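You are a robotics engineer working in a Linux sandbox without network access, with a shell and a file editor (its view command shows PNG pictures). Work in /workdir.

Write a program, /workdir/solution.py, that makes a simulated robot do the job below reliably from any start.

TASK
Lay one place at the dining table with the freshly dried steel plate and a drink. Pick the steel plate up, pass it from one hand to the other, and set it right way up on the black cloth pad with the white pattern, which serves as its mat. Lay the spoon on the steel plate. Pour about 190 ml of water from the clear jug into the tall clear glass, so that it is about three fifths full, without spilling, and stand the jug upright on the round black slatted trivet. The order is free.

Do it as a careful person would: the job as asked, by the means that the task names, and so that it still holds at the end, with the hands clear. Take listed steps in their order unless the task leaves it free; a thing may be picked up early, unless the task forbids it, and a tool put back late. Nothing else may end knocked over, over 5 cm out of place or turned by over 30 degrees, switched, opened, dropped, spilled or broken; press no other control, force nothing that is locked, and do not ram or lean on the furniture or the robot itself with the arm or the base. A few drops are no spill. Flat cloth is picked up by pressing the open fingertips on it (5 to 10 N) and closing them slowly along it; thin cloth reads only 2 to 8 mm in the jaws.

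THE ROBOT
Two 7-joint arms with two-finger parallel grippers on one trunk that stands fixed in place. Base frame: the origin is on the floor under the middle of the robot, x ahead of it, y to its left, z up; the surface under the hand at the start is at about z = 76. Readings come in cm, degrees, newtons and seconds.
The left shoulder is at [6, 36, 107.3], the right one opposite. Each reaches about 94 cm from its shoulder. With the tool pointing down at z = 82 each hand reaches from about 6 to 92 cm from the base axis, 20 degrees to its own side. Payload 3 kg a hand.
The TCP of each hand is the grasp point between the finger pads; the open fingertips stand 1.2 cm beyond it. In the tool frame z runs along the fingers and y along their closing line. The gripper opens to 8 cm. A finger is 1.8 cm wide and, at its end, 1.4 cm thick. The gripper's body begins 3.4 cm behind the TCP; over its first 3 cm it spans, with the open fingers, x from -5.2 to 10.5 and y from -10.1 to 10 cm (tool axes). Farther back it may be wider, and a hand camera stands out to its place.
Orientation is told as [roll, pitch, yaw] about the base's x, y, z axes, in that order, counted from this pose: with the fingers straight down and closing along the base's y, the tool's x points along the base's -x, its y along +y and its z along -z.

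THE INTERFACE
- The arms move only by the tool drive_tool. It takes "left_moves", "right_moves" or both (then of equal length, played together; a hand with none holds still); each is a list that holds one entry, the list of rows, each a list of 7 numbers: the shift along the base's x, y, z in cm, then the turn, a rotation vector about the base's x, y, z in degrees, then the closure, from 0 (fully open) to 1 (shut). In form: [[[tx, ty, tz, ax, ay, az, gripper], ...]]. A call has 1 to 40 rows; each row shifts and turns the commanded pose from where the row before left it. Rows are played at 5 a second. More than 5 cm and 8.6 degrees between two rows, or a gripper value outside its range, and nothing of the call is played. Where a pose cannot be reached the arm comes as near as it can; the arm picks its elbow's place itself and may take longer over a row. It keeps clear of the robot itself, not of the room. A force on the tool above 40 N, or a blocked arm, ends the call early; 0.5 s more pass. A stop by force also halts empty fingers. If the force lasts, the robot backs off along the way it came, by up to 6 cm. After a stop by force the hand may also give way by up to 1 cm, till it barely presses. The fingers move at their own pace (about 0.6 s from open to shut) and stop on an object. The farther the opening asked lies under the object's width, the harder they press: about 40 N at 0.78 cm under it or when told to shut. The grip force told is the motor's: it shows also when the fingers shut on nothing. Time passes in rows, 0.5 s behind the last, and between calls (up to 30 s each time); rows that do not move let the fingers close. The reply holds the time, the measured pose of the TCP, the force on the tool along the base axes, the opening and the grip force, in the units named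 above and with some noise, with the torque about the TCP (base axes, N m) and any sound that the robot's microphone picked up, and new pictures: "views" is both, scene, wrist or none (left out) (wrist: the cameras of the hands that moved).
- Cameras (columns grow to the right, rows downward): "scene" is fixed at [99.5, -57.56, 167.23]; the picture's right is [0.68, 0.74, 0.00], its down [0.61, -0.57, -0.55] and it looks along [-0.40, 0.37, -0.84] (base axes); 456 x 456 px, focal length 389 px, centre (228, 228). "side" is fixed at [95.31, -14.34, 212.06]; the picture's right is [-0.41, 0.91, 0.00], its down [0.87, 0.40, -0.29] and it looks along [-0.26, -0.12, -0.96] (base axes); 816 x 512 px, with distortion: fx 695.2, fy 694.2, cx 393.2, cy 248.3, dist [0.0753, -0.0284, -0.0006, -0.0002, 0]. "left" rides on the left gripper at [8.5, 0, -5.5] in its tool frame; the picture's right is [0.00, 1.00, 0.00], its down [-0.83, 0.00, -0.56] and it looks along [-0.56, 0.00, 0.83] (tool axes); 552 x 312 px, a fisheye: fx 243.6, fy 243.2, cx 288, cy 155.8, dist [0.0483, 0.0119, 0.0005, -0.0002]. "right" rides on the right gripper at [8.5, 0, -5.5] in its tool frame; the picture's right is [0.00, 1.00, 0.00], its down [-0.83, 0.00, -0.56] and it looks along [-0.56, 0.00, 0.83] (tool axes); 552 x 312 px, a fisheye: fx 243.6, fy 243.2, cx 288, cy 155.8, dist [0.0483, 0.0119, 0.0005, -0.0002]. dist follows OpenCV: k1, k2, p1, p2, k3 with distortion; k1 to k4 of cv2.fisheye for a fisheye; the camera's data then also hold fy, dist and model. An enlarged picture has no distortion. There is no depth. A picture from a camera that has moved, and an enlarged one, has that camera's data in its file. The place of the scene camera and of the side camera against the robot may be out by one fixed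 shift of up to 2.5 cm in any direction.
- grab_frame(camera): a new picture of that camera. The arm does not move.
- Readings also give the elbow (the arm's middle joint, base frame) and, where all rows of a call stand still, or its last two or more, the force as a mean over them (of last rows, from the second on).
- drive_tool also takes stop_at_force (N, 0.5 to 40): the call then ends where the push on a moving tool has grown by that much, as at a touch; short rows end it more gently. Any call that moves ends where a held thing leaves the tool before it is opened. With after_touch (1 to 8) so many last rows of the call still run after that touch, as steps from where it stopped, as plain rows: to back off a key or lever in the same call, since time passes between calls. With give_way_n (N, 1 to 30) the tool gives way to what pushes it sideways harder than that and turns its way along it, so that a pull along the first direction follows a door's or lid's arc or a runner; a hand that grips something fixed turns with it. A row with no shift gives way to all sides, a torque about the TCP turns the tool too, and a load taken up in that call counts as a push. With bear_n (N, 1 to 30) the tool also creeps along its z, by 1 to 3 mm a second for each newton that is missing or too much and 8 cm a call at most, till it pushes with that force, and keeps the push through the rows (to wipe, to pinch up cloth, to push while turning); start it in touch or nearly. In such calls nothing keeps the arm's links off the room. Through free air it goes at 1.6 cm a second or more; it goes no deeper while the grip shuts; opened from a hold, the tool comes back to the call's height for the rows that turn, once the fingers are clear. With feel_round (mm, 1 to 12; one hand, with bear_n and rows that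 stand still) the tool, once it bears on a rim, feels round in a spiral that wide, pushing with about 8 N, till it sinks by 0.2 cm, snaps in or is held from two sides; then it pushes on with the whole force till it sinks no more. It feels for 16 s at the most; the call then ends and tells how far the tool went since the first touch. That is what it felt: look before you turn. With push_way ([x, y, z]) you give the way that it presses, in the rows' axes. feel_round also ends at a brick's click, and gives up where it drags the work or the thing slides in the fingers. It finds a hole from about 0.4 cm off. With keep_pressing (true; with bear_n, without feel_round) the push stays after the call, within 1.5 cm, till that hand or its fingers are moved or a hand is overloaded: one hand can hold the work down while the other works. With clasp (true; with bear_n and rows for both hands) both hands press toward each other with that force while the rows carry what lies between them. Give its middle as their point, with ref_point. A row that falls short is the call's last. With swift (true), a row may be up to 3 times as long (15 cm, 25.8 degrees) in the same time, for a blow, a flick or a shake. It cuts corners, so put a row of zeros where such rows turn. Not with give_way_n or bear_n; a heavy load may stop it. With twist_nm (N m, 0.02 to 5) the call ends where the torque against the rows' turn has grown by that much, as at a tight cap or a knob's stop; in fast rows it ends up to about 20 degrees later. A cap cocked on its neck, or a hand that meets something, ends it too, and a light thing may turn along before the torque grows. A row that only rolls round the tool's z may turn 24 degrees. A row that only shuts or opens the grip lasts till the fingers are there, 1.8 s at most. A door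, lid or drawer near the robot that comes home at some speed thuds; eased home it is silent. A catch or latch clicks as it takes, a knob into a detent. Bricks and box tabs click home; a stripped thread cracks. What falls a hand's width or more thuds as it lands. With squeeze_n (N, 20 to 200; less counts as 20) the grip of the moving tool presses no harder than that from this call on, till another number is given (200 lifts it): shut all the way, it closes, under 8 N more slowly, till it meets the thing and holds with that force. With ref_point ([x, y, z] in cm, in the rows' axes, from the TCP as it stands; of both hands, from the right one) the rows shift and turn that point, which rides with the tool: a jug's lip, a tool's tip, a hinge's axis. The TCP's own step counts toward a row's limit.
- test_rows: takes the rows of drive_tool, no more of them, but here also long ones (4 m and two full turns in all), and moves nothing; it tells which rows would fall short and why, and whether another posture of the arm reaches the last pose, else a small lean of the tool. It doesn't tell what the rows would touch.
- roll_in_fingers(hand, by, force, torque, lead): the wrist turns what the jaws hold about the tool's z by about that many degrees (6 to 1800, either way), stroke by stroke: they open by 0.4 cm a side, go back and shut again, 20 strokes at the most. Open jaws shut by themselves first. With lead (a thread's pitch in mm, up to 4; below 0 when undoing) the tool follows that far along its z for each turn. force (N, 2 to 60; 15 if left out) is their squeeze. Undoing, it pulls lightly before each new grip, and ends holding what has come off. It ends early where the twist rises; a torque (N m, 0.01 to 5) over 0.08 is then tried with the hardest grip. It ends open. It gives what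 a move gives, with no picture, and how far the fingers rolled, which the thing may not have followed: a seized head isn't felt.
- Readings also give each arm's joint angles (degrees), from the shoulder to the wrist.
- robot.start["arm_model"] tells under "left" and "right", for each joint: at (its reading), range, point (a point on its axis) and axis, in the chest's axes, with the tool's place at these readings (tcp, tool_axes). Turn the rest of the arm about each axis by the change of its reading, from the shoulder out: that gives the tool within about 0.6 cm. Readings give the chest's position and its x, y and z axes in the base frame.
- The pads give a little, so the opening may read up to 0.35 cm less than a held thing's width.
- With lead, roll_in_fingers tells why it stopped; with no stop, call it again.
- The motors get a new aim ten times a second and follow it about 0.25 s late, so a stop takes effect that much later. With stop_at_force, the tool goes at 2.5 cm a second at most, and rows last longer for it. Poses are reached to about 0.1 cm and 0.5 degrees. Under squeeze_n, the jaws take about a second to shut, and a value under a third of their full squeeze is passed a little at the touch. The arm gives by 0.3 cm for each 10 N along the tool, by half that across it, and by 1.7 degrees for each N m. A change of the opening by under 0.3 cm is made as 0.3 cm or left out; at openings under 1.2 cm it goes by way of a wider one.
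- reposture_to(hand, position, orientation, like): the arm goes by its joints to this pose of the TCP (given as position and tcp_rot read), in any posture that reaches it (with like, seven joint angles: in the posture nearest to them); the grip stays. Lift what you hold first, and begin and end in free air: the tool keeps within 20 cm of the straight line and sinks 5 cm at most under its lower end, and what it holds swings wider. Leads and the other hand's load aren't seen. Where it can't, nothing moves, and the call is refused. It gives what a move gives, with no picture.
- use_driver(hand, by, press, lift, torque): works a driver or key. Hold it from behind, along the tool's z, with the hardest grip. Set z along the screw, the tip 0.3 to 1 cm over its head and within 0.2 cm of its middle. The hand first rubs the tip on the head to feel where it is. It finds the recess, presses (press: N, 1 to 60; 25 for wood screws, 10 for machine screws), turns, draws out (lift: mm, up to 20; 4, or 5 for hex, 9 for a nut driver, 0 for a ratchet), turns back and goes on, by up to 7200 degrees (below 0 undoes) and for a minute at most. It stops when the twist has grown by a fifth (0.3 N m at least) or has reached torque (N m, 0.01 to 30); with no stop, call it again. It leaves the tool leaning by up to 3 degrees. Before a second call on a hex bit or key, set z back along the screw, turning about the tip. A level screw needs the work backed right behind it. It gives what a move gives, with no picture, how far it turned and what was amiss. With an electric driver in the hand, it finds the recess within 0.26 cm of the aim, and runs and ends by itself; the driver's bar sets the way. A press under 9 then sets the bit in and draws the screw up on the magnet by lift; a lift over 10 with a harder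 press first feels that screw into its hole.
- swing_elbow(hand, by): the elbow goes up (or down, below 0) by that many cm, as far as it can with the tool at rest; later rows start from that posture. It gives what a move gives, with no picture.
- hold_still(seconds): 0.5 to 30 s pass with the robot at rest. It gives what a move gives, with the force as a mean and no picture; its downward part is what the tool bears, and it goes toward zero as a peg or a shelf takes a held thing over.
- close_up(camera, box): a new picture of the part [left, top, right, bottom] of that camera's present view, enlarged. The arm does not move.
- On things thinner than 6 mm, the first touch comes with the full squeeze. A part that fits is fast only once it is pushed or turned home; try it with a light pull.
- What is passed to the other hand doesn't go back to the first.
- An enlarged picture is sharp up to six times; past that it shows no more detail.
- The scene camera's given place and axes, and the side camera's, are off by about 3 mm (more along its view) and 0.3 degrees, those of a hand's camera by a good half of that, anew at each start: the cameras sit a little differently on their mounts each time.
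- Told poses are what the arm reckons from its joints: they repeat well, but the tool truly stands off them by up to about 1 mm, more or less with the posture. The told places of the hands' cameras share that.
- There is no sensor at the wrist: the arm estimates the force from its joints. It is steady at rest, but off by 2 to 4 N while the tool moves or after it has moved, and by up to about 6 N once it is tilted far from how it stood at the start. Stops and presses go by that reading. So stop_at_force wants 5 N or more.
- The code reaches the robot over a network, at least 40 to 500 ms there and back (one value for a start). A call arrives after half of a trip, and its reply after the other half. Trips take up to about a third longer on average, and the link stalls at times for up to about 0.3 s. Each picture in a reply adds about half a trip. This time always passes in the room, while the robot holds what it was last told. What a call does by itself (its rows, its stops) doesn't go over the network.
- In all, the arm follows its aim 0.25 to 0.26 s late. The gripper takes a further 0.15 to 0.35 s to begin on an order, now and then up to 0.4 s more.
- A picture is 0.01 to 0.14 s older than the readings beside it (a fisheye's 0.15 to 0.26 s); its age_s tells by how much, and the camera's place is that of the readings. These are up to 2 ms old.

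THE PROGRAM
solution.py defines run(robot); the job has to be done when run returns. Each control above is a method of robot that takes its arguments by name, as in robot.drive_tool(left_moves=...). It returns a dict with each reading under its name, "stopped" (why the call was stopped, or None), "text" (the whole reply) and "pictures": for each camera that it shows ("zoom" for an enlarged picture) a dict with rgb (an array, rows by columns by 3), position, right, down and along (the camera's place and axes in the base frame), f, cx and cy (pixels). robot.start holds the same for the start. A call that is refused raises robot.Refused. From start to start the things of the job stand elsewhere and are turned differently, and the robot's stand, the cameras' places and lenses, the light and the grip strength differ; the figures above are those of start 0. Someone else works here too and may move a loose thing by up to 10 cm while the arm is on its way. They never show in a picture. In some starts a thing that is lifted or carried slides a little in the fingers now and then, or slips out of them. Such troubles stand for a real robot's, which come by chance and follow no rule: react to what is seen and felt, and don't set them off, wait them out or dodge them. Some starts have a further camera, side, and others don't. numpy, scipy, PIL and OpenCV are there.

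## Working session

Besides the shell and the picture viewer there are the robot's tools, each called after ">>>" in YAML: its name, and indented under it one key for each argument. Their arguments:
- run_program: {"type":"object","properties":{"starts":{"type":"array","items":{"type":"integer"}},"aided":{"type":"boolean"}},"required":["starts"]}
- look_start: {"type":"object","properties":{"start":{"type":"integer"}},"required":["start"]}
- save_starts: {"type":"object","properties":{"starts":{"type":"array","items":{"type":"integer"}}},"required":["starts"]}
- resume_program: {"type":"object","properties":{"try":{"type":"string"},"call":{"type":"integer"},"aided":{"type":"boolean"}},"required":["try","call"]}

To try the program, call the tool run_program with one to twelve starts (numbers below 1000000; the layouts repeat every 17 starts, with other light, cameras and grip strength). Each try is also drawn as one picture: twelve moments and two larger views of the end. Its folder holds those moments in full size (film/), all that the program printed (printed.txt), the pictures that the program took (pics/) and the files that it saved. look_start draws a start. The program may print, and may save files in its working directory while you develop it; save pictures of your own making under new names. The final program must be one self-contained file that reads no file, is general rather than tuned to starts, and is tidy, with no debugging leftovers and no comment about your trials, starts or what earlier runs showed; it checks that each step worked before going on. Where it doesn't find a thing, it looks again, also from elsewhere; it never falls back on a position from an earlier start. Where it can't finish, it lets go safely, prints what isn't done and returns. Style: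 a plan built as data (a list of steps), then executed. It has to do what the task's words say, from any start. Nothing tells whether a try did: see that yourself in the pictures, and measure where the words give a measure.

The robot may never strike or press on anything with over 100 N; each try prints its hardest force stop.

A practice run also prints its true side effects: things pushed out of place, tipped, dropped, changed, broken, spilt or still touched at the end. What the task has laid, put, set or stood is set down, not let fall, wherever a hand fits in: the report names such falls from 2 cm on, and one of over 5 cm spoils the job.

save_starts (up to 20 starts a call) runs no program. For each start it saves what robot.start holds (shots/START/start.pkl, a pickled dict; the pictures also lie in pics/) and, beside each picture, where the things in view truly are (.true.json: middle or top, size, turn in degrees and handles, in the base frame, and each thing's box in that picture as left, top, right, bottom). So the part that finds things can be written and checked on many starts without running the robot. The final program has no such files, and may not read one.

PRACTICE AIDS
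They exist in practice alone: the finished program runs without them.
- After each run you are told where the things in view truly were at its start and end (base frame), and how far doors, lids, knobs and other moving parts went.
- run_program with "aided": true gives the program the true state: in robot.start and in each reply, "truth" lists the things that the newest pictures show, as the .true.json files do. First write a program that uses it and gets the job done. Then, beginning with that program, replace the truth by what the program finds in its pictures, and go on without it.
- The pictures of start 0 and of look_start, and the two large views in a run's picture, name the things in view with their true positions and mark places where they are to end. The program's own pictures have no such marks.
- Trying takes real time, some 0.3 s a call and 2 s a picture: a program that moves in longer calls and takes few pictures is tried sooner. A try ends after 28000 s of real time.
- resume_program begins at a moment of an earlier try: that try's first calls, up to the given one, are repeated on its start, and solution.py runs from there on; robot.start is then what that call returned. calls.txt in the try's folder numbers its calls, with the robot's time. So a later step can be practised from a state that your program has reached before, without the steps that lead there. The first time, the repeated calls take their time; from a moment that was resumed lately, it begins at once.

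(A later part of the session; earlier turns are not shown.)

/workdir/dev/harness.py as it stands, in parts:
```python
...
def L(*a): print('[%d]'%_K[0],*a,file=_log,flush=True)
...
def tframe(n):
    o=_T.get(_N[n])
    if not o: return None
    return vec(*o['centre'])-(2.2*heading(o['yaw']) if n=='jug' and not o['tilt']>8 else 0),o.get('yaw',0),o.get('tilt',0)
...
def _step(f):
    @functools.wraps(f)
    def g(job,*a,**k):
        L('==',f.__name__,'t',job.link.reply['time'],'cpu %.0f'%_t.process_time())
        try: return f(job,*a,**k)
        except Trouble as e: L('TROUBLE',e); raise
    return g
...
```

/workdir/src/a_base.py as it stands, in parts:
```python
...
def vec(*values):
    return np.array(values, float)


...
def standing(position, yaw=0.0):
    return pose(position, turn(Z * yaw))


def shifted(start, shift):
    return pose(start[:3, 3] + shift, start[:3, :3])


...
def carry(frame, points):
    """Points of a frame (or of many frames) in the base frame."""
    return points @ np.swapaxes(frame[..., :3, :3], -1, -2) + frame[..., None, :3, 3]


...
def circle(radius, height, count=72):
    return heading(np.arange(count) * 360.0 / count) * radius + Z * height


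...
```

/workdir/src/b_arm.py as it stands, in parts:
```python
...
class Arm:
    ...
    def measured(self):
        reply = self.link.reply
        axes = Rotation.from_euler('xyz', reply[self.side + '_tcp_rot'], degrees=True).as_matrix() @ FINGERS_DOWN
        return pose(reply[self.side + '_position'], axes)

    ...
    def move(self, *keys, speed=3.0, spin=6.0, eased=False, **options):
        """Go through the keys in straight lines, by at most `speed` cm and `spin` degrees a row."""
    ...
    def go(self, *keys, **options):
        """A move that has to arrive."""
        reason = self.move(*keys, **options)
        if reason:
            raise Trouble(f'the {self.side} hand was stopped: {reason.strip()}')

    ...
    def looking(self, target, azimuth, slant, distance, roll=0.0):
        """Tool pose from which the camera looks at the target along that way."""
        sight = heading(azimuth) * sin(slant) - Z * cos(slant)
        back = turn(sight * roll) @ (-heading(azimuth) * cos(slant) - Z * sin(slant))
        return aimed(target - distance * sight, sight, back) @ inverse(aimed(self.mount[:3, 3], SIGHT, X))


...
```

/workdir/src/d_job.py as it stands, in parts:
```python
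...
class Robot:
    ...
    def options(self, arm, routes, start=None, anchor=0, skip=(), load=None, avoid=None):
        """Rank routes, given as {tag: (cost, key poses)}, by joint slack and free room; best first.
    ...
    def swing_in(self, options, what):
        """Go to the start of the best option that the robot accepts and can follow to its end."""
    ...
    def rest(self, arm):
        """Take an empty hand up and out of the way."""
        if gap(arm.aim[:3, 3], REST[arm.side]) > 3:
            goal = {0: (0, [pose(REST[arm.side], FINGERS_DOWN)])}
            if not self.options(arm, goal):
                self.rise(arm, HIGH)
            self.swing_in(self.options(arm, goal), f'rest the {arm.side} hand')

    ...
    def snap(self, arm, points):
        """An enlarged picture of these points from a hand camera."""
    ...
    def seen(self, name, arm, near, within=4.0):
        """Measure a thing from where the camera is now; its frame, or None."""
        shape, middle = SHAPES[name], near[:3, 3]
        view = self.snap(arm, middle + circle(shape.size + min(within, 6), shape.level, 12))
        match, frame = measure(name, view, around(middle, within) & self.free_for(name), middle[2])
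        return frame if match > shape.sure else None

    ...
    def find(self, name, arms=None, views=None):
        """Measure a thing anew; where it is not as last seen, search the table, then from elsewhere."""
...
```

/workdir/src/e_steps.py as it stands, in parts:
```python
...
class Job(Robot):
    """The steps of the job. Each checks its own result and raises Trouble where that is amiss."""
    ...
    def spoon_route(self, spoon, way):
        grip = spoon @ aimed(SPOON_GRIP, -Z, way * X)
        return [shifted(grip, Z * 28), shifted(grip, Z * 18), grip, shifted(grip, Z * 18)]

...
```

```bash
cd /workdir && cat src/e_steps.py dev/harness.py dev/l.sh dev/build.sh
```

```text
# ----------------------------------------------------------------- the steps

class Job(Robot):
    """The steps of the job. Each checks its own result and raises Trouble where that is amiss."""

    def __init__(self, robot):
        super().__init__(robot)
        self.giver, self.taker = self.arms['right'], self.arms['left']
        self.worker = None          # the hand with the spoon or the jug
        self.flip = 1               # which way round the fingers hold the plate
        self.poured = 0.0

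    def find_things(self):
        for arm in self.arms.values():
            arm.grip(0)
        views = self.survey(SURVEYS[0], list(self.arms.values()))
        if not views:
            raise Trouble('the table could not be surveyed')
        self.table, self.clutter = table_top(views)
        for name in SHAPES:
            self.things[name] = candidates(name, views, self.free_for(name), 1)[0][1]
        self.rest(self.arms['left'])
        for name in ('jug', 'glass', 'trivet', 'pad'):
            self.find(name, views=views)

    # the plate

    def pinch_route(self, plate, azimuth, flip):
        frame = standing(plate[:3, 3], azimuth)
        keys = [shifted(frame @ tipped(tip) @ plate_grip(*grip, flip), Z * 0.3) for tip, *grip in PLATE_PINCH]
        return [shifted(keys[0], Z * 30), shifted(keys[0], Z * 9), *keys, shifted(keys[-1], Z * 5)]

    def pick_plate(self):
        arm = self.giver
        self.rest(self.other(arm))
        plate = self.find('plate', [arm])
        wanted = -100 if arm.side == 'right' else 100
        routes = {}
        for azimuth in range(0, 360, 20):
            for flip in (1, -1):
                route = self.pinch_route(plate, azimuth, flip)
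                offer = standing(plate[:3, 3] + Z * 25, wanted) @ plate_grip(*PLATE_HELD, flip)
                routes[azimuth, flip] = (abs(wrap(azimuth - wanted)) / 30, route + [at_height(route[-1], offer[2, 3]), offer])
        arm.grip(0.2)
        option = self.swing_in(self.options(arm, routes, anchor=2, skip=['plate']), 'the plate')
        azimuth, self.flip = option.tag
        arm.go(option.route[1])
        plate = self.seen('plate', arm, plate, 2.0)
        if plate is None:
            raise Trouble('the plate is not where it was')
        _, over, pinch, *working, lifted = self.pinch_route(plate, azimuth, self.flip)
        arm.go(over, shifted(pinch, Z * 3), speed=2)
        arm.go(pinch, speed=0.5, stop_at_force=9)
        if not 1.2 < arm.grip(1, squeeze=20) < 3.8:
            raise Trouble('the fingers missed the wall of the plate')
        for key in working:
            # The jaws close as the plate slides in, which the robot may take for a loss.
            if arm.move(key, speed=0.4, spin=2):
                arm.go(key, speed=0.4, spin=2)
        arm.grip(1)
        self.hold(arm, 'plate', inverse(plate_grip(*PLATE_HELD, self.flip)), PLATE_BALLS)
        arm.go(lifted, speed=1)
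        self.check_plate(arm, [arm])

    def check_plate(self, arm, cameras):
        if not 0.08 < arm.width < 1.2 or not self.seen_in_hand(arm, cameras, (0.6, 0.6, 0.4, 2.5, 2.5, 0), (10, 0, 2.5)):
            raise Trouble(f'the plate is not safe in the {arm.side} hand')

    def plate_goal(self):
        """The middle of the pad, or as near to it as leaves room to the glass and the jug."""
        goal = self.place('pad') + Z * 1.85
        for name in ('glass', 'jug'):
            if name in self.things:
                lack = SHAPES['plate'].size + SHAPES[name].size + 1.0 - gap(goal, self.place(name))
                goal = goal + np.clip(lack, 0, 3) * heading(bearing(goal - self.place(name)))
        return goal

    def ease_route(self, azimuth, flip, slip=np.eye(4)):
        frame = standing(self.plate_goal() - Z * 0.35, azimuth)
        keys = [frame @ tipped(tip) @ slip @ plate_grip(*grip, flip) for tip, *grip in PLATE_EASED]
        return [shifted(keys[0], Z * 15), *keys, backed(keys[-1], 6), shifted(backed(keys[-1], 6), Z * 22)]

    def pass_plate(self):
        giver, taker = self.giver, self.taker
        pad, offers = self.place('pad'), {}
        for ahead in (3, 10):
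            for height in (20, 27):
                for azimuth in (-130, -110, -90, -70):
                    offer = self.tool_for(giver, standing(pad + vec(ahead, 0, height), azimuth) @ tipped(-8))
                    offers[ahead, height, azimuth] = (height / 7 + abs(azimuth + 100) / 20,
                                                      [giver.aim, at_height(giver.aim, offer[2, 3]), offer])
        for offer in self.options(giver, offers, giver.joints)[:8]:
            standing_by = placed(offer.route[-1], HAND)
            plate = offer.route[-1] @ self.held[giver.side].frame
            if self.options(taker, self.take_routes(plate), anchor=3, skip=['pad'], avoid=standing_by):
                break
        else:
            raise Trouble('there is no free way to pass the plate')
        giver.go(*offer.route[1:], speed=2, spin=4, eased=True)
        self.check_plate(giver, [giver])
        taker.grip(0.3)
        plate = giver.aim @ self.held[giver.side].frame
        option = self.swing_in(self.options(taker, self.take_routes(plate), anchor=3, skip=['pad'], avoid=giver.balls()), 'take the plate')
        side, flip, _ = option.tag
        self.check_plate(giver, [giver, taker])
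        plate = giver.aim @ self.held[giver.side].frame
        grip = plate @ standing((0, 0, 0), side) @ plate_grip(*PLATE_TAKEN, flip)
        taker.go(backed(grip, 6))
        taker.go(grip, speed=1, stop_at_force=8)
        if not 0.08 < taker.grip(1) < 0.8:
            taker.grip(0.3)
            taker.move(backed(grip, 10))
            raise Trouble('the second hand missed the rim')
        self.flip = flip
        self.hold(taker, 'plate', inverse(plate_grip(*PLATE_TAKEN, flip)), PLATE_BALLS)
        del self.held[giver.side]
        giver.grip(0.25)
        giver.go(backed(giver.aim, 7), speed=1.5)
        giver.go(backed(giver.aim, 8))
        giver.grip(0)

    def take_routes(self, plate):
        routes = {}
        for side in (150, 180, 210):
            for flip in (1, -1):
                grip = plate @ standing((0, 0, 0), side) @ plate_grip(*PLATE_TAKEN, flip)
                for azimuth in (60, 90, 120):
                    routes[side, flip, azimuth] = (abs(side - 180) / 30, [shifted(backed(grip, 10), Z * 9), backed(grip, 6), grip,
                                                                         *self.ease_route(azimuth, flip)[:5]])
        return routes

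    def set_plate(self):
        arm, watcher = self.taker, self.other(self.taker)
        self.find('pad', [watcher])
        self.check_plate(arm, [watcher, arm])
        slip = inverse(plate_grip(*PLATE_TAKEN, self.flip) @ self.held[arm.side].frame)
        routes = {azimuth: (0, [arm.aim, *self.ease_route(azimuth, self.flip, slip)]) for azimuth in range(0, 360, 15)}
        options = self.options(arm, routes, arm.joints, skip=['pad'], load=NOTHING)
        if not options:
            raise Trouble('there is no free way to the pad')
        _, over, touch, *easing, away, up = options[0].route
        arm.go(over, speed=2, spin=4, eased=True)
        arm.go(shifted(touch, Z * 3), speed=1.5)
        arm.move(touch, speed=0.5, stop_at_force=12)
        arm.grip(1, squeeze=20)
        for key in easing:
            arm.move(key, speed=0.4, spin=2)
        arm.grip(0.45)
        del self.held[arm.side]
        self.things['plate'] = standing(self.plate_goal())
        arm.go(backed(arm.aim, 6), speed=1)
        arm.go(at_height(arm.aim, up[2, 3]))
        arm.grip(0)
        self.rest(arm)
        self.find('plate', [watcher])
        if gap(self.place('plate'), self.place('pad')) > 4:
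            raise Trouble('the plate is off the pad')

    # the spoon

    def spoon_route(self, spoon, way):
        grip = spoon @ aimed(SPOON_GRIP, -Z, way * X)
        return [shifted(grip, Z * 28), shifted(grip, Z * 18), grip, shifted(grip, Z * 18)]

    def lay_route(self, azimuth, frame):
        goal = self.things['plate'] @ standing((0, 0, 0), azimuth) @ SPOON_ON_PLATE @ inverse(frame)
        return [shifted(goal, Z * 16), goal, shifted(goal, Z * 25)]

    def pick_spoon(self):
        spoon = self.find('spoon')
        routes = {}
        for way in (1, -1):
            route = self.spoon_route(spoon, way)
            for azimuth in range(0, 360, 30):
                routes[way, azimuth] = (1 - way, route + self.lay_route(azimuth, inverse(route[2]) @ spoon))
        options = [option for arm in self.arms.values()
                   for option in self.options(arm, routes, anchor=2, skip=['plate', 'pad'], avoid=NOTHING)]
        if not options:
            raise Trouble('there is no free way to the spoon')
        arm = self.worker = max(options, key=lambda option: option.merit).arm
        self.rest(self.other(arm))
        arm.grip(0.6)
        option = self.swing_in(self.options(arm, routes, anchor=2, skip=['plate', 'pad']), 'the spoon')
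        arm.go(option.route[1])
        spoon = self.seen('spoon', arm, spoon, 2.0)
        if spoon is None:
            raise Trouble('the spoon is not where it was')
        if np.dot(spoon[:3, 0], self.things['spoon'][:3, 0]) < 0.9:
            raise Trouble('the spoon has been turned')
        _, over, grip, lifted = self.spoon_route(spoon, option.tag[0])
        arm.go(over, shifted(grip, Z * 2.5), speed=2)
        arm.move(grip, speed=0.5, stop_at_force=8)
        if not 0.15 < arm.grip(1) < 1.6:
            raise Trouble('the fingers missed the spoon')
        self.hold(arm, 'spoon', inverse(arm.aim) @ spoon, np.array([(x, 0, 1, 1.5) for x in (-7, -2, 3, 7)]))
        arm.go(shifted(arm.aim, Z * 3), speed=1)
        arm.go(lifted, speed=2)
        if arm.width < 0.15:
            raise Trouble('the spoon slipped out')

    def lay_spoon(self):
        arm = self.worker
        self.find('plate', [self.other(arm)])
        self.rest(self.other(arm))
        routes = {azimuth: (0, [arm.aim, *self.lay_route(azimuth, self.held[arm.side].frame)]) for azimuth in range(0, 360, 15)}
        options = self.options(arm, routes, arm.joints, skip=['plate', 'pad'])
        if not options:
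            raise Trouble('there is no free way to the plate')
        _, over, goal, up = options[0].route
        arm.go(over, eased=True)
        arm.go(shifted(goal, Z * 2.5), speed=2)
        arm.move(shifted(goal, -Z * 0.8), speed=0.25, stop_at_force=6)
        arm.grip(0.65)
        self.things['spoon'] = arm.aim @ self.held.pop(arm.side).frame
        arm.go(shifted(arm.aim, Z * 3), speed=1)
        arm.go(up)
        arm.grip(0)

    # the jug

    def pour_options(self, arm, start, joints, grip, avoid=None):
        routes = {}
        for azimuth in range(0, 360, 15):
            keys = [pouring(self.things['glass'], azimuth, tilt) @ grip for tilt in (0, 30, 45, 55, 65, 72, 100)]
            routes[azimuth] = (np.linalg.norm(turn_between(start, keys[0])) / 60, [start, *keys])
        return self.options(arm, routes, joints, skip=['jug', 'glass'], load=placed(inverse(grip), JUG_BALLS), avoid=avoid)

    def trivet_options(self, arm, start, joints, grip, avoid=None):
        routes = {}
        for azimuth in range(0, 360, 15):
            goal = standing(self.place('trivet') + Z * SHAPES['trivet'].top, azimuth) @ grip
            keys = [shifted(goal, Z * (CARRY_HEIGHT - 1)), goal, backed(goal, 8), shifted(backed(goal, 8), Z * 21)]
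            routes[azimuth] = (np.linalg.norm(turn_between(start, goal)) / 60, [start, *keys])
        return self.options(arm, routes, joints, skip=['jug', 'trivet'], load=NOTHING, avoid=avoid)

    def handle_route(self, jug, side):
        grip = jug @ jug_grip(side)
        return [shifted(backed(grip, 8), Z * 24), backed(grip, 8), grip, shifted(grip, Z * CARRY_HEIGHT)]

    def pick_jug(self):
        for name in ('glass', 'trivet', 'jug'):
            jug = self.find(name)
        for arm in self.arms.values():
            self.rest(arm)
        options = []
        for arm in self.arms.values():
            routes = {side: (0, self.handle_route(jug, side)) for side in (1, -1)}
            for pick in self.options(arm, routes, anchor=2, skip=['jug']):
                grip, merits = jug_grip(pick.tag), []
                for pour in self.pour_options(arm, pick.route[-1], pick.joints[-1], grip)[:3]:
                    merits += [pour.merit + stand.merit for stand in self.trivet_options(arm, pour.route[1], pour.joints[1], grip)[:1]]
                if merits:
                    options.append(pick._replace(merit=pick.merit + max(merits)))
        option = self.swing_in(options, "the jug's handle")
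        arm = self.worker = option.arm
        _, before, grip, lifted = option.route
        arm.grip(0.75)
        arm.go(before, speed=2, eased=True)
        arm.go(grip, speed=1, stop_at_force=10)
        if not 5.5 < arm.grip(0) < 7.4:
            arm.grip(0.75)
            arm.move(before, speed=1)
            raise Trouble('the fingers are not in the handle')
        sagged = pose(vec(7, 0, 14)) @ pose(axes=turn(-Y * JUG_SAG)) @ pose(vec(-7, 0, -14))
        self.hold(arm, 'jug', inverse(jug_grip(option.tag)) @ sagged, JUG_BALLS)
        arm.go(shifted(grip, Z * 3), speed=0.5)
        arm.go(lifted, speed=1.5, eased=True)

    def watch_glass(self, arm, swept):
        """Put a hand camera where it sees the water's surface against the bare table."""
        glass, routes = self.place('glass'), {}
        posts = self.posts(['glass'])
        for azimuth in range(0, 360, 20):
            for slant, distance in ((56, 34), (50, 42), (56, 52)):
                goal = arm.looking(glass + Z * 9, azimuth, slant, distance)
                behind = np.c_[glass + heading(azimuth) * vec(4, 9, 14)[:, None], np.full(3, 3.0)]
                sight = np.c_[np.linspace((goal @ arm.mount)[:3, 3], glass + Z * 7, 8)[:-2], np.full(6, 3.0)]
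                cost = (np.clip(-room_to_posts(behind[None], posts)[0], 0, 2)
                        + np.clip(-room_to_balls(sight[None], swept)[0], 0, 9) + distance / 15)
                routes[azimuth, distance] = (cost, [goal])
        self.swing_in(self.options(arm, routes, avoid=np.vstack([swept, self.taken_by(self.other(arm))])), 'watch the glass')

    def pour(self):
        arm, watcher = self.worker, self.other(self.worker)
        grip = inverse(self.held[arm.side].frame)
        pours = [pour for pour in self.pour_options(arm, arm.aim, arm.joints, grip)[:6]
                 if self.trivet_options(arm, pour.route[1], pour.joints[1], grip) and arm.reaches(*pour.route[1:])]
        if not pours:
            raise Trouble('there is no free way to pour')
        azimuth, route = pours[0].tag, pours[0].route
        body = np.vstack([HAND, self.held[arm.side].balls])
        self.watch_glass(watcher, placed(np.concatenate([between(route[0], route[1], 0.5)[None], route[1:]]), body).reshape(-1, 4))
        glass = self.things['glass']

        def tilt_to(*tilts, **options):
            arm.go(*[self.tool_for(arm, pouring(glass, azimuth, tilt)) for tilt in tilts], **options)

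        def snap_glass():
            return self.snap(watcher, carry(glass, np.vstack([circle(5.5, -1, 8), circle(5.5, 14, 8)])))

        tilt_to(0, speed=1.5, spin=3, eased=True)
        tilt_to(30, 45, speed=1.2, spin=2.5)
        self.seen_in_hand(arm, [watcher, arm], (0.5, 0.5, 0.5, 1.5, 2, 3), (7, 0, 14))
        empty, tilt = snap_glass(), 45.0
        try:
            while self.poured < WATER - 6 and tilt < 100:
                tilt += 2.0 if self.poured < 10 else np.clip((WATER - self.poured) / 45, 0.25, 2.0)
                tilt_to(tilt, speed=0.4, spin=0.4)
                self.link.wait(1.0 if self.poured < 10 else 2.5)
                self.poured = water_in(glass, snap_glass(), empty)
        finally:
            tilt_to(*[back for back in (72, 65, 55, 45, 30, 0) if back < tilt], speed=1.5, spin=3)
        self.poured = water_in(glass, snap_glass(), empty)
        self.rest(watcher)

    def stand_jug(self):
        arm, watcher = self.worker, self.other(self.worker)
        self.find('trivet', [watcher])
        self.rest(watcher)
        options = [option for option in self.trivet_options(arm, arm.aim, arm.joints, inverse(self.held[arm.side].frame))[:6]
                   if arm.reaches(*option.route[1:])]
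        if not options:
            raise Trouble('there is no free way to the trivet')
        _, over, goal, _, up = options[0].route
        arm.go(over, speed=1.5, spin=3, eased=True)
        arm.go(shifted(goal, Z * 2), speed=1.5, eased=True)
        arm.move(shifted(goal, -Z * 1.0), speed=0.25, stop_at_force=10)
        self.things['jug'] = standing(self.place('trivet') + Z * SHAPES['trivet'].top, options[0].tag)
        arm.grip(0.75)
        del self.held[arm.side]
        arm.go(backed(arm.aim, 8), speed=1)
        arm.go(at_height(arm.aim, up[2, 3]))
        arm.grip(0)
        self.rest(arm)
        self.find('jug')


# ------------------------------------------------------------------ the plan

PLAN = [Job.find_things, Job.pick_plate, Job.pass_plate, Job.set_plate, Job.pick_spoon, Job.lay_spoon, Job.pick_jug, Job.pour, Job.stand_jug]


def run(robot):
    job = Job(robot)
    for step in PLAN:
        step(job)

# ---- dev harness: logs to log.txt, never feeds truth into the program
import os,sys,time as _t,pickle,functools,traceback
np.set_printoptions(suppress=True,precision=1,linewidth=200)
_N={'plate':'steel plate','trivet':'trivet','pad':'pot holder','jug':'water jug','glass':'tall glass','spoon':'spoon'}
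_log=open('log.txt','w'); _T={}; _J=[None]; _K=[0]; _last={}
def L(*a): print('[%d]'%_K[0],*a,file=_log,flush=True)
class _R:
    def __init__(s,r): s._r=r; s.start=r.start; s.Refused=r.Refused; s._up(r.start)
    def _up(s,rep):
        for t in rep.get('truth') or []:
            o=_T.get(t['name']); _T[t['name']]=t
            n=[k for k in _N if _N[k]==t['name']]
            if n and o and _J[0] and n[0] in _J[0].things and gap(o['centre'],t['centre'])>1.5: L('!! MOVED',n[0],o['centre'],'->',t['centre'],t.get('yaw'),t.get('tilt'))
    def __getattr__(s,k):
        f=getattr(s._r,k)
        def g(**kw):
            _K[0]+=1
            try: rep=f(**kw)
            except s.Refused as e: L('refused',k,str(e)[:200]); raise
            s._up(rep)
            if k=='test_rows' and 'fall short' in rep['text']: L('short',rep['text'][:200])
            if k!='test_rows':
                x=[l for l in rep['text'].split('\n') if l and not l.startswith(('left_','right_','time','chest','stops so far','hardest','picture','zoom','scene','left:','right:','truth'))]
                if x and k not in('close_up','grab_frame'): L('  text',k,str(x)[:260])
            return rep
        return g
def tframe(n):
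    o=_T.get(_N[n])
    if not o: return None
    return vec(*o['centre'])-(2.2*heading(o['yaw']) if n=='jug' and not o['tilt']>8 else 0),o.get('yaw',0),o.get('tilt',0)
def wrapf(cls,name,after):
    f=getattr(cls,name) if cls else globals()[name]
    @functools.wraps(f)
    def g(*a,**k):
        r=f(*a,**k); after(r,*a,**k); return r
    if cls: setattr(cls,name,g)
    else: globals()[name]=g
def _keep(tag,obj):
    os.makedirs('keep',exist_ok=True); pickle.dump(obj,open('keep/%03d_%s.pkl'%(_K[0],tag),'wb'))
def _vd(v): return {k:x for k,x in v.__dict__.items()}
def _m(r,name,view,*a,**k):
    t=tframe(name); L(' measure',name,'%.2f'%r[0],r[1][:3,3],'yaw %.0f'%bearing(r[1][:3,0]),'' if t is None else 'err %s yaw %.1f true z %.1f tilt %s'%((r[1][:3,3]-t[0])[:2],wrap(bearing(r[1][:3,0])-t[1]) if name in('jug','spoon') else 0,t[0][2],t[2]))
wrapf(None,'measure',_m)
_CEN={'plate':vec(0,0,1.35),'jug':vec(2.2,0,10.5),'spoon':vec(0,0,.8)}
def _rf(r,edges,frame,views,spread,*a,**k):
    if a:
        d=inverse(frame)@r[0]; L('  refine',np.round(r[1],2).tolist(),'shift',d[:3,3],'turn',Rotation.from_matrix(d[:3,:3]).as_rotvec(degrees=True)); _keep('refine',(edges,frame,[_vd(v) for v in views],r,dict(_T)))
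wrapf(None,'refine',_rf)
def _h(r,job,arm,*a,**k):
    h=job.held[arm.side]; F=arm.measured@h.frame; o=_T.get(_N[h.name])
    L(' in hand',h.name,r,'w',arm.width,'' if not o else 'err %s tilt %.1f/%s yaw %.0f/%s'%(carry(F,_CEN[h.name][None])[0]-o['centre'],np.degrees(np.arccos(F[2,2])),o['tilt'],bearing(F[:3,0]),o['yaw']))
wrapf(Robot,'seen_in_hand',_h)
wrapf(Robot,'swing_in',lambda r,job,o,what: what.startswith(('look','rest','survey')) or L(' way',what,r.arm.side,r.tag,'merit %.1f of %d'%(r.merit,len(o)),np.degrees(r.arm.joints).round()))
wrapf(Arm,'grip',lambda r,arm,c,**k: L('  grip',arm.side,c,'w',r,'F',arm.link.reply[arm.side+'_gripper_force'],arm.force,'z %.1f'%arm.measured[2,3]))
def _w(r,glass,view,empty,*a,**k):
    j=_J[0]; a_=j.worker; F=a_.measured@j.held[a_.side].frame if a_.side in j.held else np.eye(4); L(' water','%.0f'%(r if np.isscalar(r) else r[0]),'tilt %.1f/%s'%(np.degrees(np.arccos(F[2,2])),_T.get('water jug',{}).get('tilt')),'Fz',a_.force[2]); _keep('water',(glass,_vd(view),_vd(empty)))
wrapf(None,'water_in',_w)
_init=Job.__init__
def _i(s,r): _init(s,r); _J[0]=s
Job.__init__=_i
def _step(f):
    @functools.wraps(f)
    def g(job,*a,**k):
        L('==',f.__name__,'t',job.link.reply['time'],'cpu %.0f'%_t.process_time())
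        try: return f(job,*a,**k)
        except Trouble as e: L('TROUBLE',e); raise
    return g
PLAN=[_step(p) if callable(p) else p._replace(action=_step(p.action)) for p in PLAN]
_run=run
def run(robot):
    _run(_R(robot))
#!/bin/bash
# l.sh [n] [grep -v pattern]: logs of last n runs
for d in $(ls -dtr /workdir/runs/* | tail -${1:-1}); do echo "#### $d"; grep -Ev "${2:-^$}" $d/log.txt | cut -c1-${3:-200}; done
#!/bin/bash
# build.sh [extra dev files...] : concatenates src/*.py (+ extras) into solution.py
cd /workdir; cat src/[a-z]_*.py "$@" > solution.py; python -m py_compile solution.py && wc -l solution.py
```

```bash
cd /workdir && ls runs | tail -5; ls runs/018*; ls runs/018*/film runs/018*/pics | head -80; tail -20 runs/018*/calls.txt | cut -c1-250; grep -v "joints allow" runs/018*/log.txt | tail -30 | cut -c1-220
```

```text
017_start16
017_start23
017_start25
017_start9
018_start0
calls.txt
film
film.png
keep
log.txt
pics
printed.txt
solution.py
runs/018_start0/film:
00_0s.png
01_11s.png
02_26s.png
03_48s.png
04_60s.png
05_71s.png
06_90s.png
07_101s.png
08_115s.png
09_137s.png
10_155s.png
11_171s.png

runs/018_start0/pics:
000_left.json
000_left.png
000_right.json
000_right.png
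000_scene.json
000_scene.png
000_side.json
000_side.png
007_right.json
007_right.png
012_left.json
012_left.png
016_right.json
016_right.png
021_left.json
021_left.png
028_zoom.json
028_zoom.png
033_zoom.json
033_zoom.png
038_zoom.json
038_zoom.png
042_zoom.json
042_zoom.png
047_zoom.json
047_zoom.png
055_zoom.json
055_zoom.png
068_zoom.json
068_zoom.png
072_zoom.json
072_zoom.png
079_zoom.json
079_zoom.png
081_zoom.json
081_zoom.png
095_zoom.json
095_zoom.png
098_zoom.json
098_zoom.png
100_zoom.json
100_zoom.png
121_zoom.json
121_zoom.png
125_zoom.json
125_zoom.png
133_zoom.json
133_zoom.png
97 144.6 s reposture_to
98 145.4 s drive_tool
99 146.5 s hold_still
100 146.6 s close_up
101 148.9 s reposture_to
102 149.7 s drive_tool
103 150.9 s hold_still
104 151.0 s close_up
105 155.0 s drive_tool
106 157.6 s reposture_to
107 158.4 s drive_tool
108 158.6 s test_rows
109 160.0 s drive_tool
110 161.2 s hold_still
111 161.3 s close_up
112 165.3 s drive_tool
113 167.0 s drive_tool
114 168.8 s drive_tool
115 170.1 s drive_tool
116 171.3 s drive_tool
[47]  measure plate 0.31 [ 53.  -45.2  76. ] yaw 0 err [-0.5 -0.2] yaw 0.0 true z 77.4 tilt 0
[50]   grip right 1 w 2.57 F 19.0 [-0.7  2.4  3.7] z 78.1
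[54]   grip right 1 w 0.36 F 40.3 [-1.2  0.4  2.4] z 81.3
[57]   refine [0.27] shift [ 0.1  0.6 -1.1] turn [-1.  -5.4 -0. ]
[57]  in hand plate True w 0.34 err [-0.   0.1 -0.3] tilt 16.5/17 yaw -100/-177.0
[57] == pass_plate t 75.7 cpu 10
[60]   refine [0.26] shift [-0.1  0.  -0. ] turn [0.1 0.1 0. ]
[60]  in hand plate True w 0.34 err [ 0.   0.3 -0.2] tilt 7.8/7 yaw -90/-167.0
[61]   grip left 0.3 w 5.59 F 0.0 [0.1 0.1 0.1] z 120.0
[64]  way take the plate left (180, -1, 90) merit 11.0 of 6 [-27.  -3.  48. 132.  94.  66. -38.]
[68]   refine [0.21, 0.38] shift [0.5 0.3 0.2] turn [-0.  -0.7 -0. ]
[68]  in hand plate True w 0.34 err [ 0.3 -0.2 -0.1] tilt 7.1/7 yaw -90/-167.0
[71]   grip left 1 w 0.21 F 39.8 [1.6 3.3 1.3] z 98.9
[72]   grip right 0.25 w 6.01 F 0.0 [-0.9  0.1  1.3] z 95.9
[75]   grip right 0 w 8.01 F 0.0 [-1.   1.2  1.8] z 104.7
[75] == set_plate t 107.7 cpu 11
[79]  measure pad 0.44 [ 48.5 -18.2  76. ] yaw -0 err [ 0.  -0.3] yaw 0.0 true z 76.9 tilt 0
[83]   refine [0.41, 0.28] shift [ 0.1  0.4 -0. ] turn [ 0.4  1.1 -0. ]
[83]  in hand plate True w 0.21 err [ 0.  -0.1 -0.1] tilt 6.8/7 yaw 90/-167.0
[87]   grip left 1 w 0.21 F 20.0 [ 1.4  2.2 -0.7] z 85.5
[91]   grip left 0.45 w 4.42 F 0.0 [0.7 1.3 1.3] z 81.7
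[94]   grip left 0 w 8.01 F 0.0 [-0.1  0.8  0.1] z 107.4
[100]  measure plate 0.54 [ 48.6 -18.3  77.8] yaw 0 err [-0.  -0.2] yaw 0.0 true z 79.2 tilt 1
[100] == pick_spoon t 146.5 cpu 14
[104]  measure spoon 0.46 [70.  -2.3 76. ] yaw -90 err [-0.  -0.3] yaw -0.3 true z 76.8 tilt 0
[105]   grip right 0.6 w 3.22 F 0.0 [-0.6  2.4  0.7] z 113.1
[108]  way the spoon right (1, 0) merit 6.0 of 25 [  2.  38.  36.  74. -22.  76. -52.]
[111]  measure spoon 0.43 [70.  -2.2 76. ] yaw -90 err [ 0.  -0.2] yaw -0.0 true z 76.8 tilt 0
[114]   grip right 1 w 0.73 F 40.0 [-0.   1.4  1.2] z 77.5
[116] TROUBLE the right hand was stopped: stopped in row 4 (right hand): the held thing left the tool; the commanded pose is now the measured one
```

```bash
cd /workdir && cat runs/018*/printed.txt | tail -20 | cut -c1-300; cat mont.py; python mont.py /tmp/v/a.png 2 500 runs/018_start0/film/11_171s.png runs/018_start0/pics/133_zoom.png runs/018_start0/pics/125_zoom.png runs/018_start0/pics/121_zoom.png
```

```text
Traceback (most recent call last):
  File "solution.py", line 1318, in run
    _run(_R(robot))
    ~~~~^^^^^^^^^^^
  File "solution.py", line 1246, in run
    step(job)
    ~~~~^^^^^
  File "solution.py", line 1312, in g
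    try: return f(job,*a,**k)
                ~^^^^^^^^^^^^
  File "solution.py", line 1097, in pick_spoon
    arm.go(lifted, speed=2)
    ~~~~~~^^^^^^^^^^^^^^^^^
  File "solution.py", line 339, in go
    raise Trouble(f'the {self.side} hand was stopped: {reason.strip()}')
<run_path>.Trouble: the right hand was stopped: stopped in row 4 (right hand): the held thing left the tool; the commanded pose is now the measured one
import sys
from PIL import Image, ImageDraw
def mont(files,out,cols=3,h=None,label=True):
    ims=[Image.open(f).convert('RGB') if isinstance(f,str) else Image.fromarray(f) for f in files]
    if h: ims=[i.resize((int(i.width*h/i.height),h),Image.LANCZOS) for i in ims]
    w=max(i.width for i in ims); hh=max(i.height for i in ims)
    rows=(len(ims)+cols-1)//cols
    W=Image.new('RGB',(w*min(cols,len(ims)),hh*rows))
    for k,i in enumerate(ims):
        if label and isinstance(files[k],str): ImageDraw.Draw(i).text((3,3),files[k].split('/')[-1],fill=(255,0,0))
        W.paste(i,((k%cols)*w,(k//cols)*hh))
    W.save(out)
if __name__=='__main__':
    mont(sys.argv[4:],sys.argv[1],int(sys.argv[2]),int(sys.argv[3]) or None)
```

View /tmp/v/a.png

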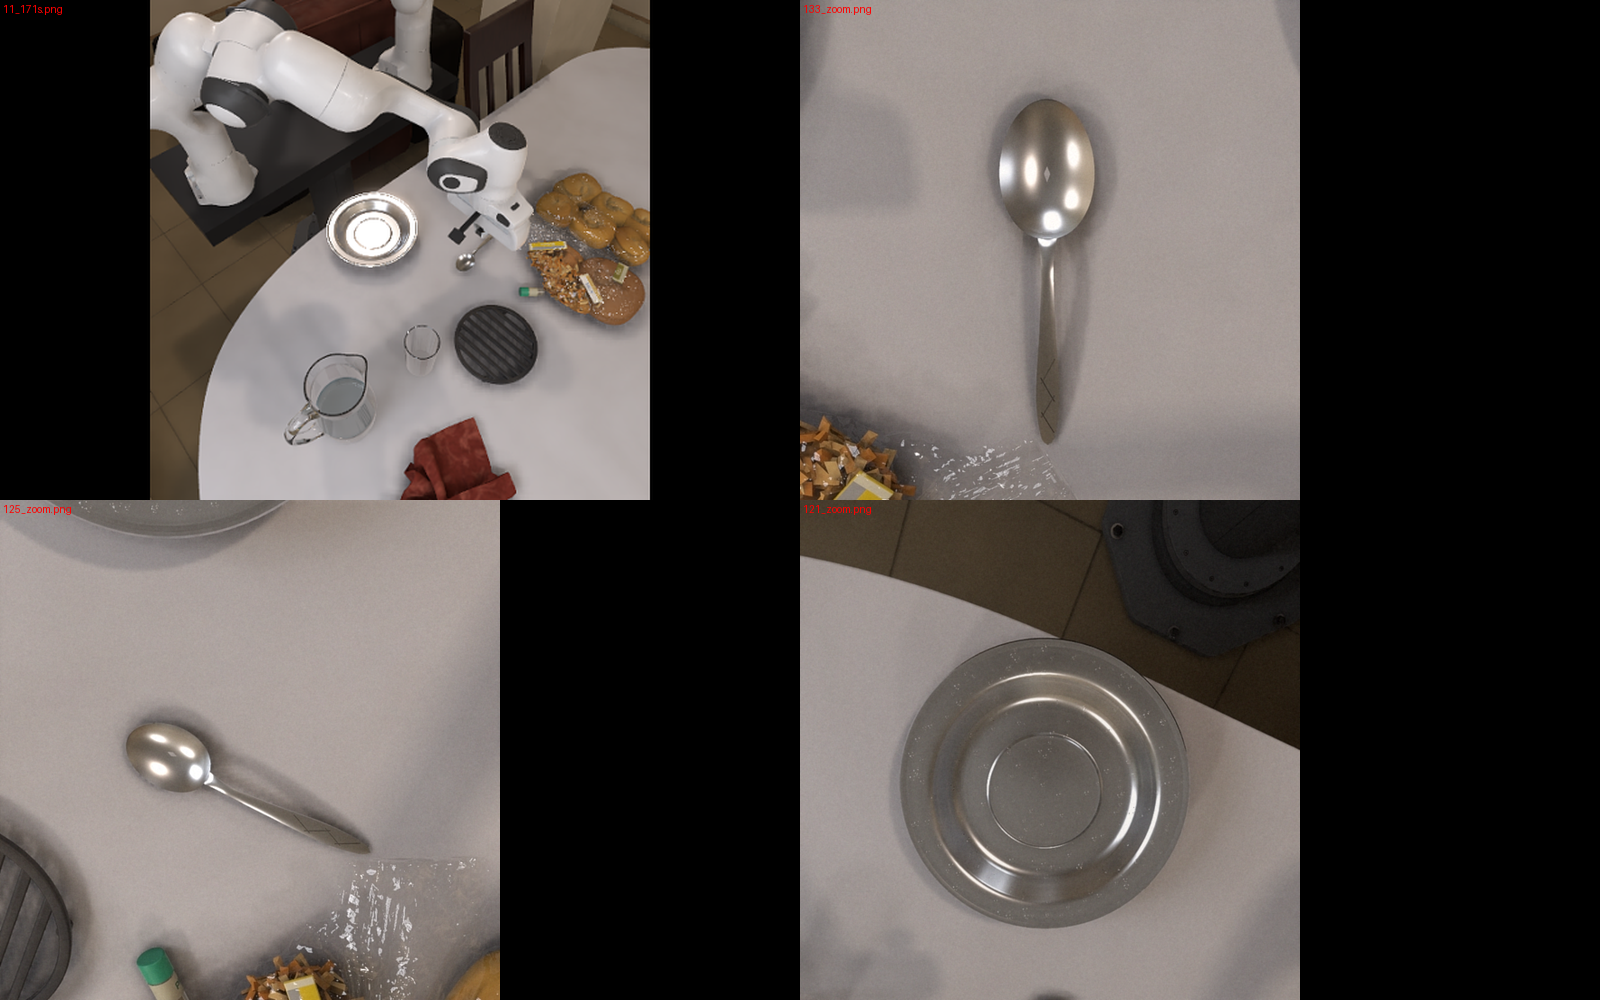

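```bash
cd /workdir && sed -i "s/'left:','right:','truth'))\]/'left:','right:','truth')) and 'joints allow' not in l]/" dev/harness.py && cat > dev/x_spoon.py <<'EOF'

def x_spoon(job):
    job.things['spoon']=standing(tframe('spoon')[0]*vec(1,1,0)+Z*76,-90)
    spoon=job.find('spoon',[job.arms['right']])
    arm,w=job.arms['right'],job.arms['left']
    routes={1:(0,job.spoon_route(spoon,1))}
    job.rest(w)
    arm.grip(0.6)
    option=job.swing_in(job.options(arm,routes,anchor=2),'the spoon')
    arm.go(option.route[1])
    spoon=job.seen('spoon',arm,spoon,2.0)
    _,over,grip,lifted=job.spoon_route(spoon,1)
    arm.go(over,shifted(grip,Z*2.5),speed=2)
    r={(az,sl,d):(-sl/10,[w.looking(spoon[:3,3]+Z*4,az,sl,d)]) for az in (-20,0,20) for sl in (50,60,68) for d in (26,32)}
    try: job.swing_in(job.options(w,r),'watch')
    except Trouble as e: L(e)
    def pic(): 
        job.snap(w,carry(spoon,np.vstack([circle(10,-1,8),circle(10,10,8)]))); L('truth',_T['spoon'],arm.measured[:3,3],arm.width)
    L(arm.move(grip,speed=.5,stop_at_force=8)); pic()
    arm.grip(1); pic()
    for k in (3,4,5,6):
        L(arm.move(shifted(arm.aim,Z*k),speed=1)); pic()
PLAN=[_step(Job.find_things),_step(x_spoon)]
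EOF
dev/build.sh dev/harness.py dev/x_spoon.py
```

```text
1341 solution.py
```

>>> run_program:
  starts: [0,1]
  aided: true

```text
start 0: the program ran to its end; ended at 87 s after 68 calls; force stops 0; side effects: spoon middle is still touched; picture: runs/019_start0/film.png
truly, at the start (base frame, cm): steel plate middle [53.5, -45.0, 77.4], turned -175.0 degrees; pot holder middle [48.5, -17.9, 76.9]; spoon middle [70.0, -2.0, 76.8], turned -90.0 degrees; water jug middle [78.0, -52.4, 86.5], turned -90.0 degrees; tall glass middle [80.4, -32.2, 82.3], turned -107.0 degrees; trivet middle [88.6, -17.2, 76.9], turned -178.0 degrees
truly, at the end (base frame, cm): steel plate middle [53.5, -45.0, 77.4], turned -175.0 degrees; pot holder middle [48.5, -17.9, 76.9]; spoon middle [70.0, -2.3, 94.8], turned -90.0 degrees; water jug middle [78.0, -52.4, 86.5], turned -90.0 degrees; tall glass middle [80.4, -32.2, 82.3], turned -107.0 degrees; trivet middle [88.6, -17.2, 76.9], turned -178.0 degrees; lid middle [84.9, -2.6, 77.1], turned -44.0 degrees; toothpick middle [85.9, -0.8, 76.6], turned -133.0 degrees; toothpick middle [86.1, -1.0, 76.7], turned -133.0 degrees; toothpick tube middle [86.3, -1.1, 77.1], turned -44.0 degrees; bag of snacks middle [89.6, 10.4, 79.2]; bag of rolls middle [85.3, 28.0, 79.0]

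start 1: the program ran to its end; ended at 82 s after 68 calls; force stops 0; side effects: spoon middle is still touched; picture: runs/019_start1/film.png
truly, at the start (base frame, cm): steel plate middle [51.0, -33.0, 77.4], turned -90.0 degrees; pot holder middle [48.5, -7.9, 76.9]; spoon middle [70.0, 8.0, 76.8], turned -90.0 degrees; water jug middle [78.0, -42.4, 86.5], turned -90.0 degrees; tall glass middle [67.9, -23.4, 82.3], turned 15.0 degrees; trivet middle [92.0, -8.2, 76.9], turned 151.0 degrees
truly, at the end (base frame, cm): steel plate middle [51.0, -33.0, 77.4], turned -90.0 degrees; pot holder middle [48.5, -7.9, 76.9]; spoon middle [69.9, 8.0, 94.8], turned -89.0 degrees; water jug middle [78.0, -42.4, 86.5], turned -90.0 degrees; tall glass middle [67.9, -23.4, 82.3], turned 15.0 degrees; trivet middle [92.0, -8.2, 76.9], turned 151.0 degrees; lid middle [84.9, 7.4, 77.1], turned -44.0 degrees; toothpick middle [85.9, 9.2, 76.6], turned -133.0 degrees; toothpick middle [86.1, 9.0, 76.7], turned -133.0 degrees; toothpick tube middle [86.3, 8.9, 77.1], turned -44.0 degrees; bag of snacks middle [89.6, 20.4, 79.2]; bag of rolls middle [85.3, 38.0, 79.0]
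```

```bash
cd /workdir && dev/l.sh 2 | tail -32; python mont.py /tmp/v/a.png 3 420 $(ls runs/019_start0/pics/*zoom.png | tail -6)
```

```text
[60] None
[62] truth {'name': 'spoon', 'centre': [69.9, 8.0, 83.8], 'size': [17.7, 4.0, 1.7], 'yaw': -89.0, 'tilt': 1, 'foot_top_z': [82.9, 84.7]} [69.9  6.6 84.5] 0.94
[63] None
[65] truth {'name': 'spoon', 'centre': [69.9, 7.9, 88.8], 'size': [17.7, 4.0, 1.7], 'yaw': -89.0, 'tilt': 1, 'foot_top_z': [87.8, 89.7]} [69.9  6.5 89.5] 0.94
[66] None
[68] truth {'name': 'spoon', 'centre': [69.9, 8.0, 94.8], 'size': [17.7, 4.0, 1.7], 'yaw': -89.0, 'tilt': 1, 'foot_top_z': [93.9, 95.7]} [70.   6.6 95.4] 0.94
#### /workdir/runs/019_start0
[0] == find_things t 0.0 cpu 0
[1]   grip right 0 w 8.01 F 0.0 [ 0.3 -0.1  0.2] z 119.7
[2]   grip left 0 w 8.01 F 0.1 [ 0. -0. -0.] z 120.0
[24]  measure jug 0.63 [ 77.8 -50.3  76. ] yaw -91 err [-0.2 -0.1] yaw -0.6 true z 86.5 tilt 0
[28]  measure glass 0.64 [ 80.3 -32.5  76. ] yaw 0 err [-0.1 -0.3] yaw 0.0 true z 82.3 tilt 0
[32]  measure trivet 0.70 [ 88.6 -17.6  76. ] yaw 0 err [-0.  -0.4] yaw 0.0 true z 76.9 tilt 0
[36]  measure pad 0.52 [ 48.6 -18.1  76. ] yaw 0 err [ 0.1 -0.2] yaw 0.0 true z 76.9 tilt 0
[36] == x_spoon t 44.0 cpu 9
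[40]  measure spoon 0.46 [70.  -2.4 76. ] yaw -90 err [-0.  -0.4] yaw -0.2 true z 76.8 tilt 0
[41]   grip right 0.6 w 3.2 F 0.0 [-0.9  0.5 -0.7] z 113.2
[44]  way the spoon right 1 merit 6.0 of 1 [ 16.  33.  16.  75.  -9.  74. -58.]
[47]  measure spoon 0.44 [70.  -2.2 76. ] yaw -90 err [ 0.  -0.2] yaw -0.1 true z 76.8 tilt 0
[50]  way watch left (-20, 68, 32) merit 14.8 of 5 [-80. -25. 113. 148. -18. -22.  44.]
[51] None
[53] truth {'name': 'spoon', 'centre': [70.0, -2.0, 76.8], 'size': [17.7, 4.0, 1.7], 'yaw': -90.0, 'tilt': 0, 'foot_top_z': [75.9, 77.7]} [70.  -3.2 77.5] 3.2
[54]   grip right 1 w 0.78 F 39.7 [-0.7  0.3  2.6] z 77.5
[56] truth {'name': 'spoon', 'centre': [70.0, -2.0, 76.8], 'size': [17.7, 4.0, 1.7], 'yaw': -90.0, 'tilt': 0, 'foot_top_z': [75.9, 77.7]} [70.  -3.2 77.5] 0.78
[57] None
[59] truth {'name': 'spoon', 'centre': [70.0, -2.0, 79.7], 'size': [17.7, 4.0, 1.7], 'yaw': -90.0, 'tilt': 1, 'foot_top_z': [78.8, 80.7]} [70.  -3.2 80.4] 0.78
[60] None
[62] truth {'name': 'spoon', 'centre': [70.0, -2.0, 83.7], 'size': [17.7, 4.0, 1.7], 'yaw': -90.0, 'tilt': 1, 'foot_top_z': [82.8, 84.7]} [70.  -3.2 84.4] 0.78
[63] None
[65] truth {'name': 'spoon', 'centre': [70.0, -2.2, 88.8], 'size': [17.7, 4.0, 1.7], 'yaw': -90.0, 'tilt': 1, 'foot_top_z': [87.8, 89.8]} [70.  -3.2 89.5] 0.65
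[66] None
[68] truth {'name': 'spoon', 'centre': [70.0, -2.3, 94.8], 'size': [17.7, 4.0, 1.7], 'yaw': -90.0, 'tilt': 1, 'foot_top_z': [93.8, 95.8]} [70.  -3.2 95.4] 0.65
```

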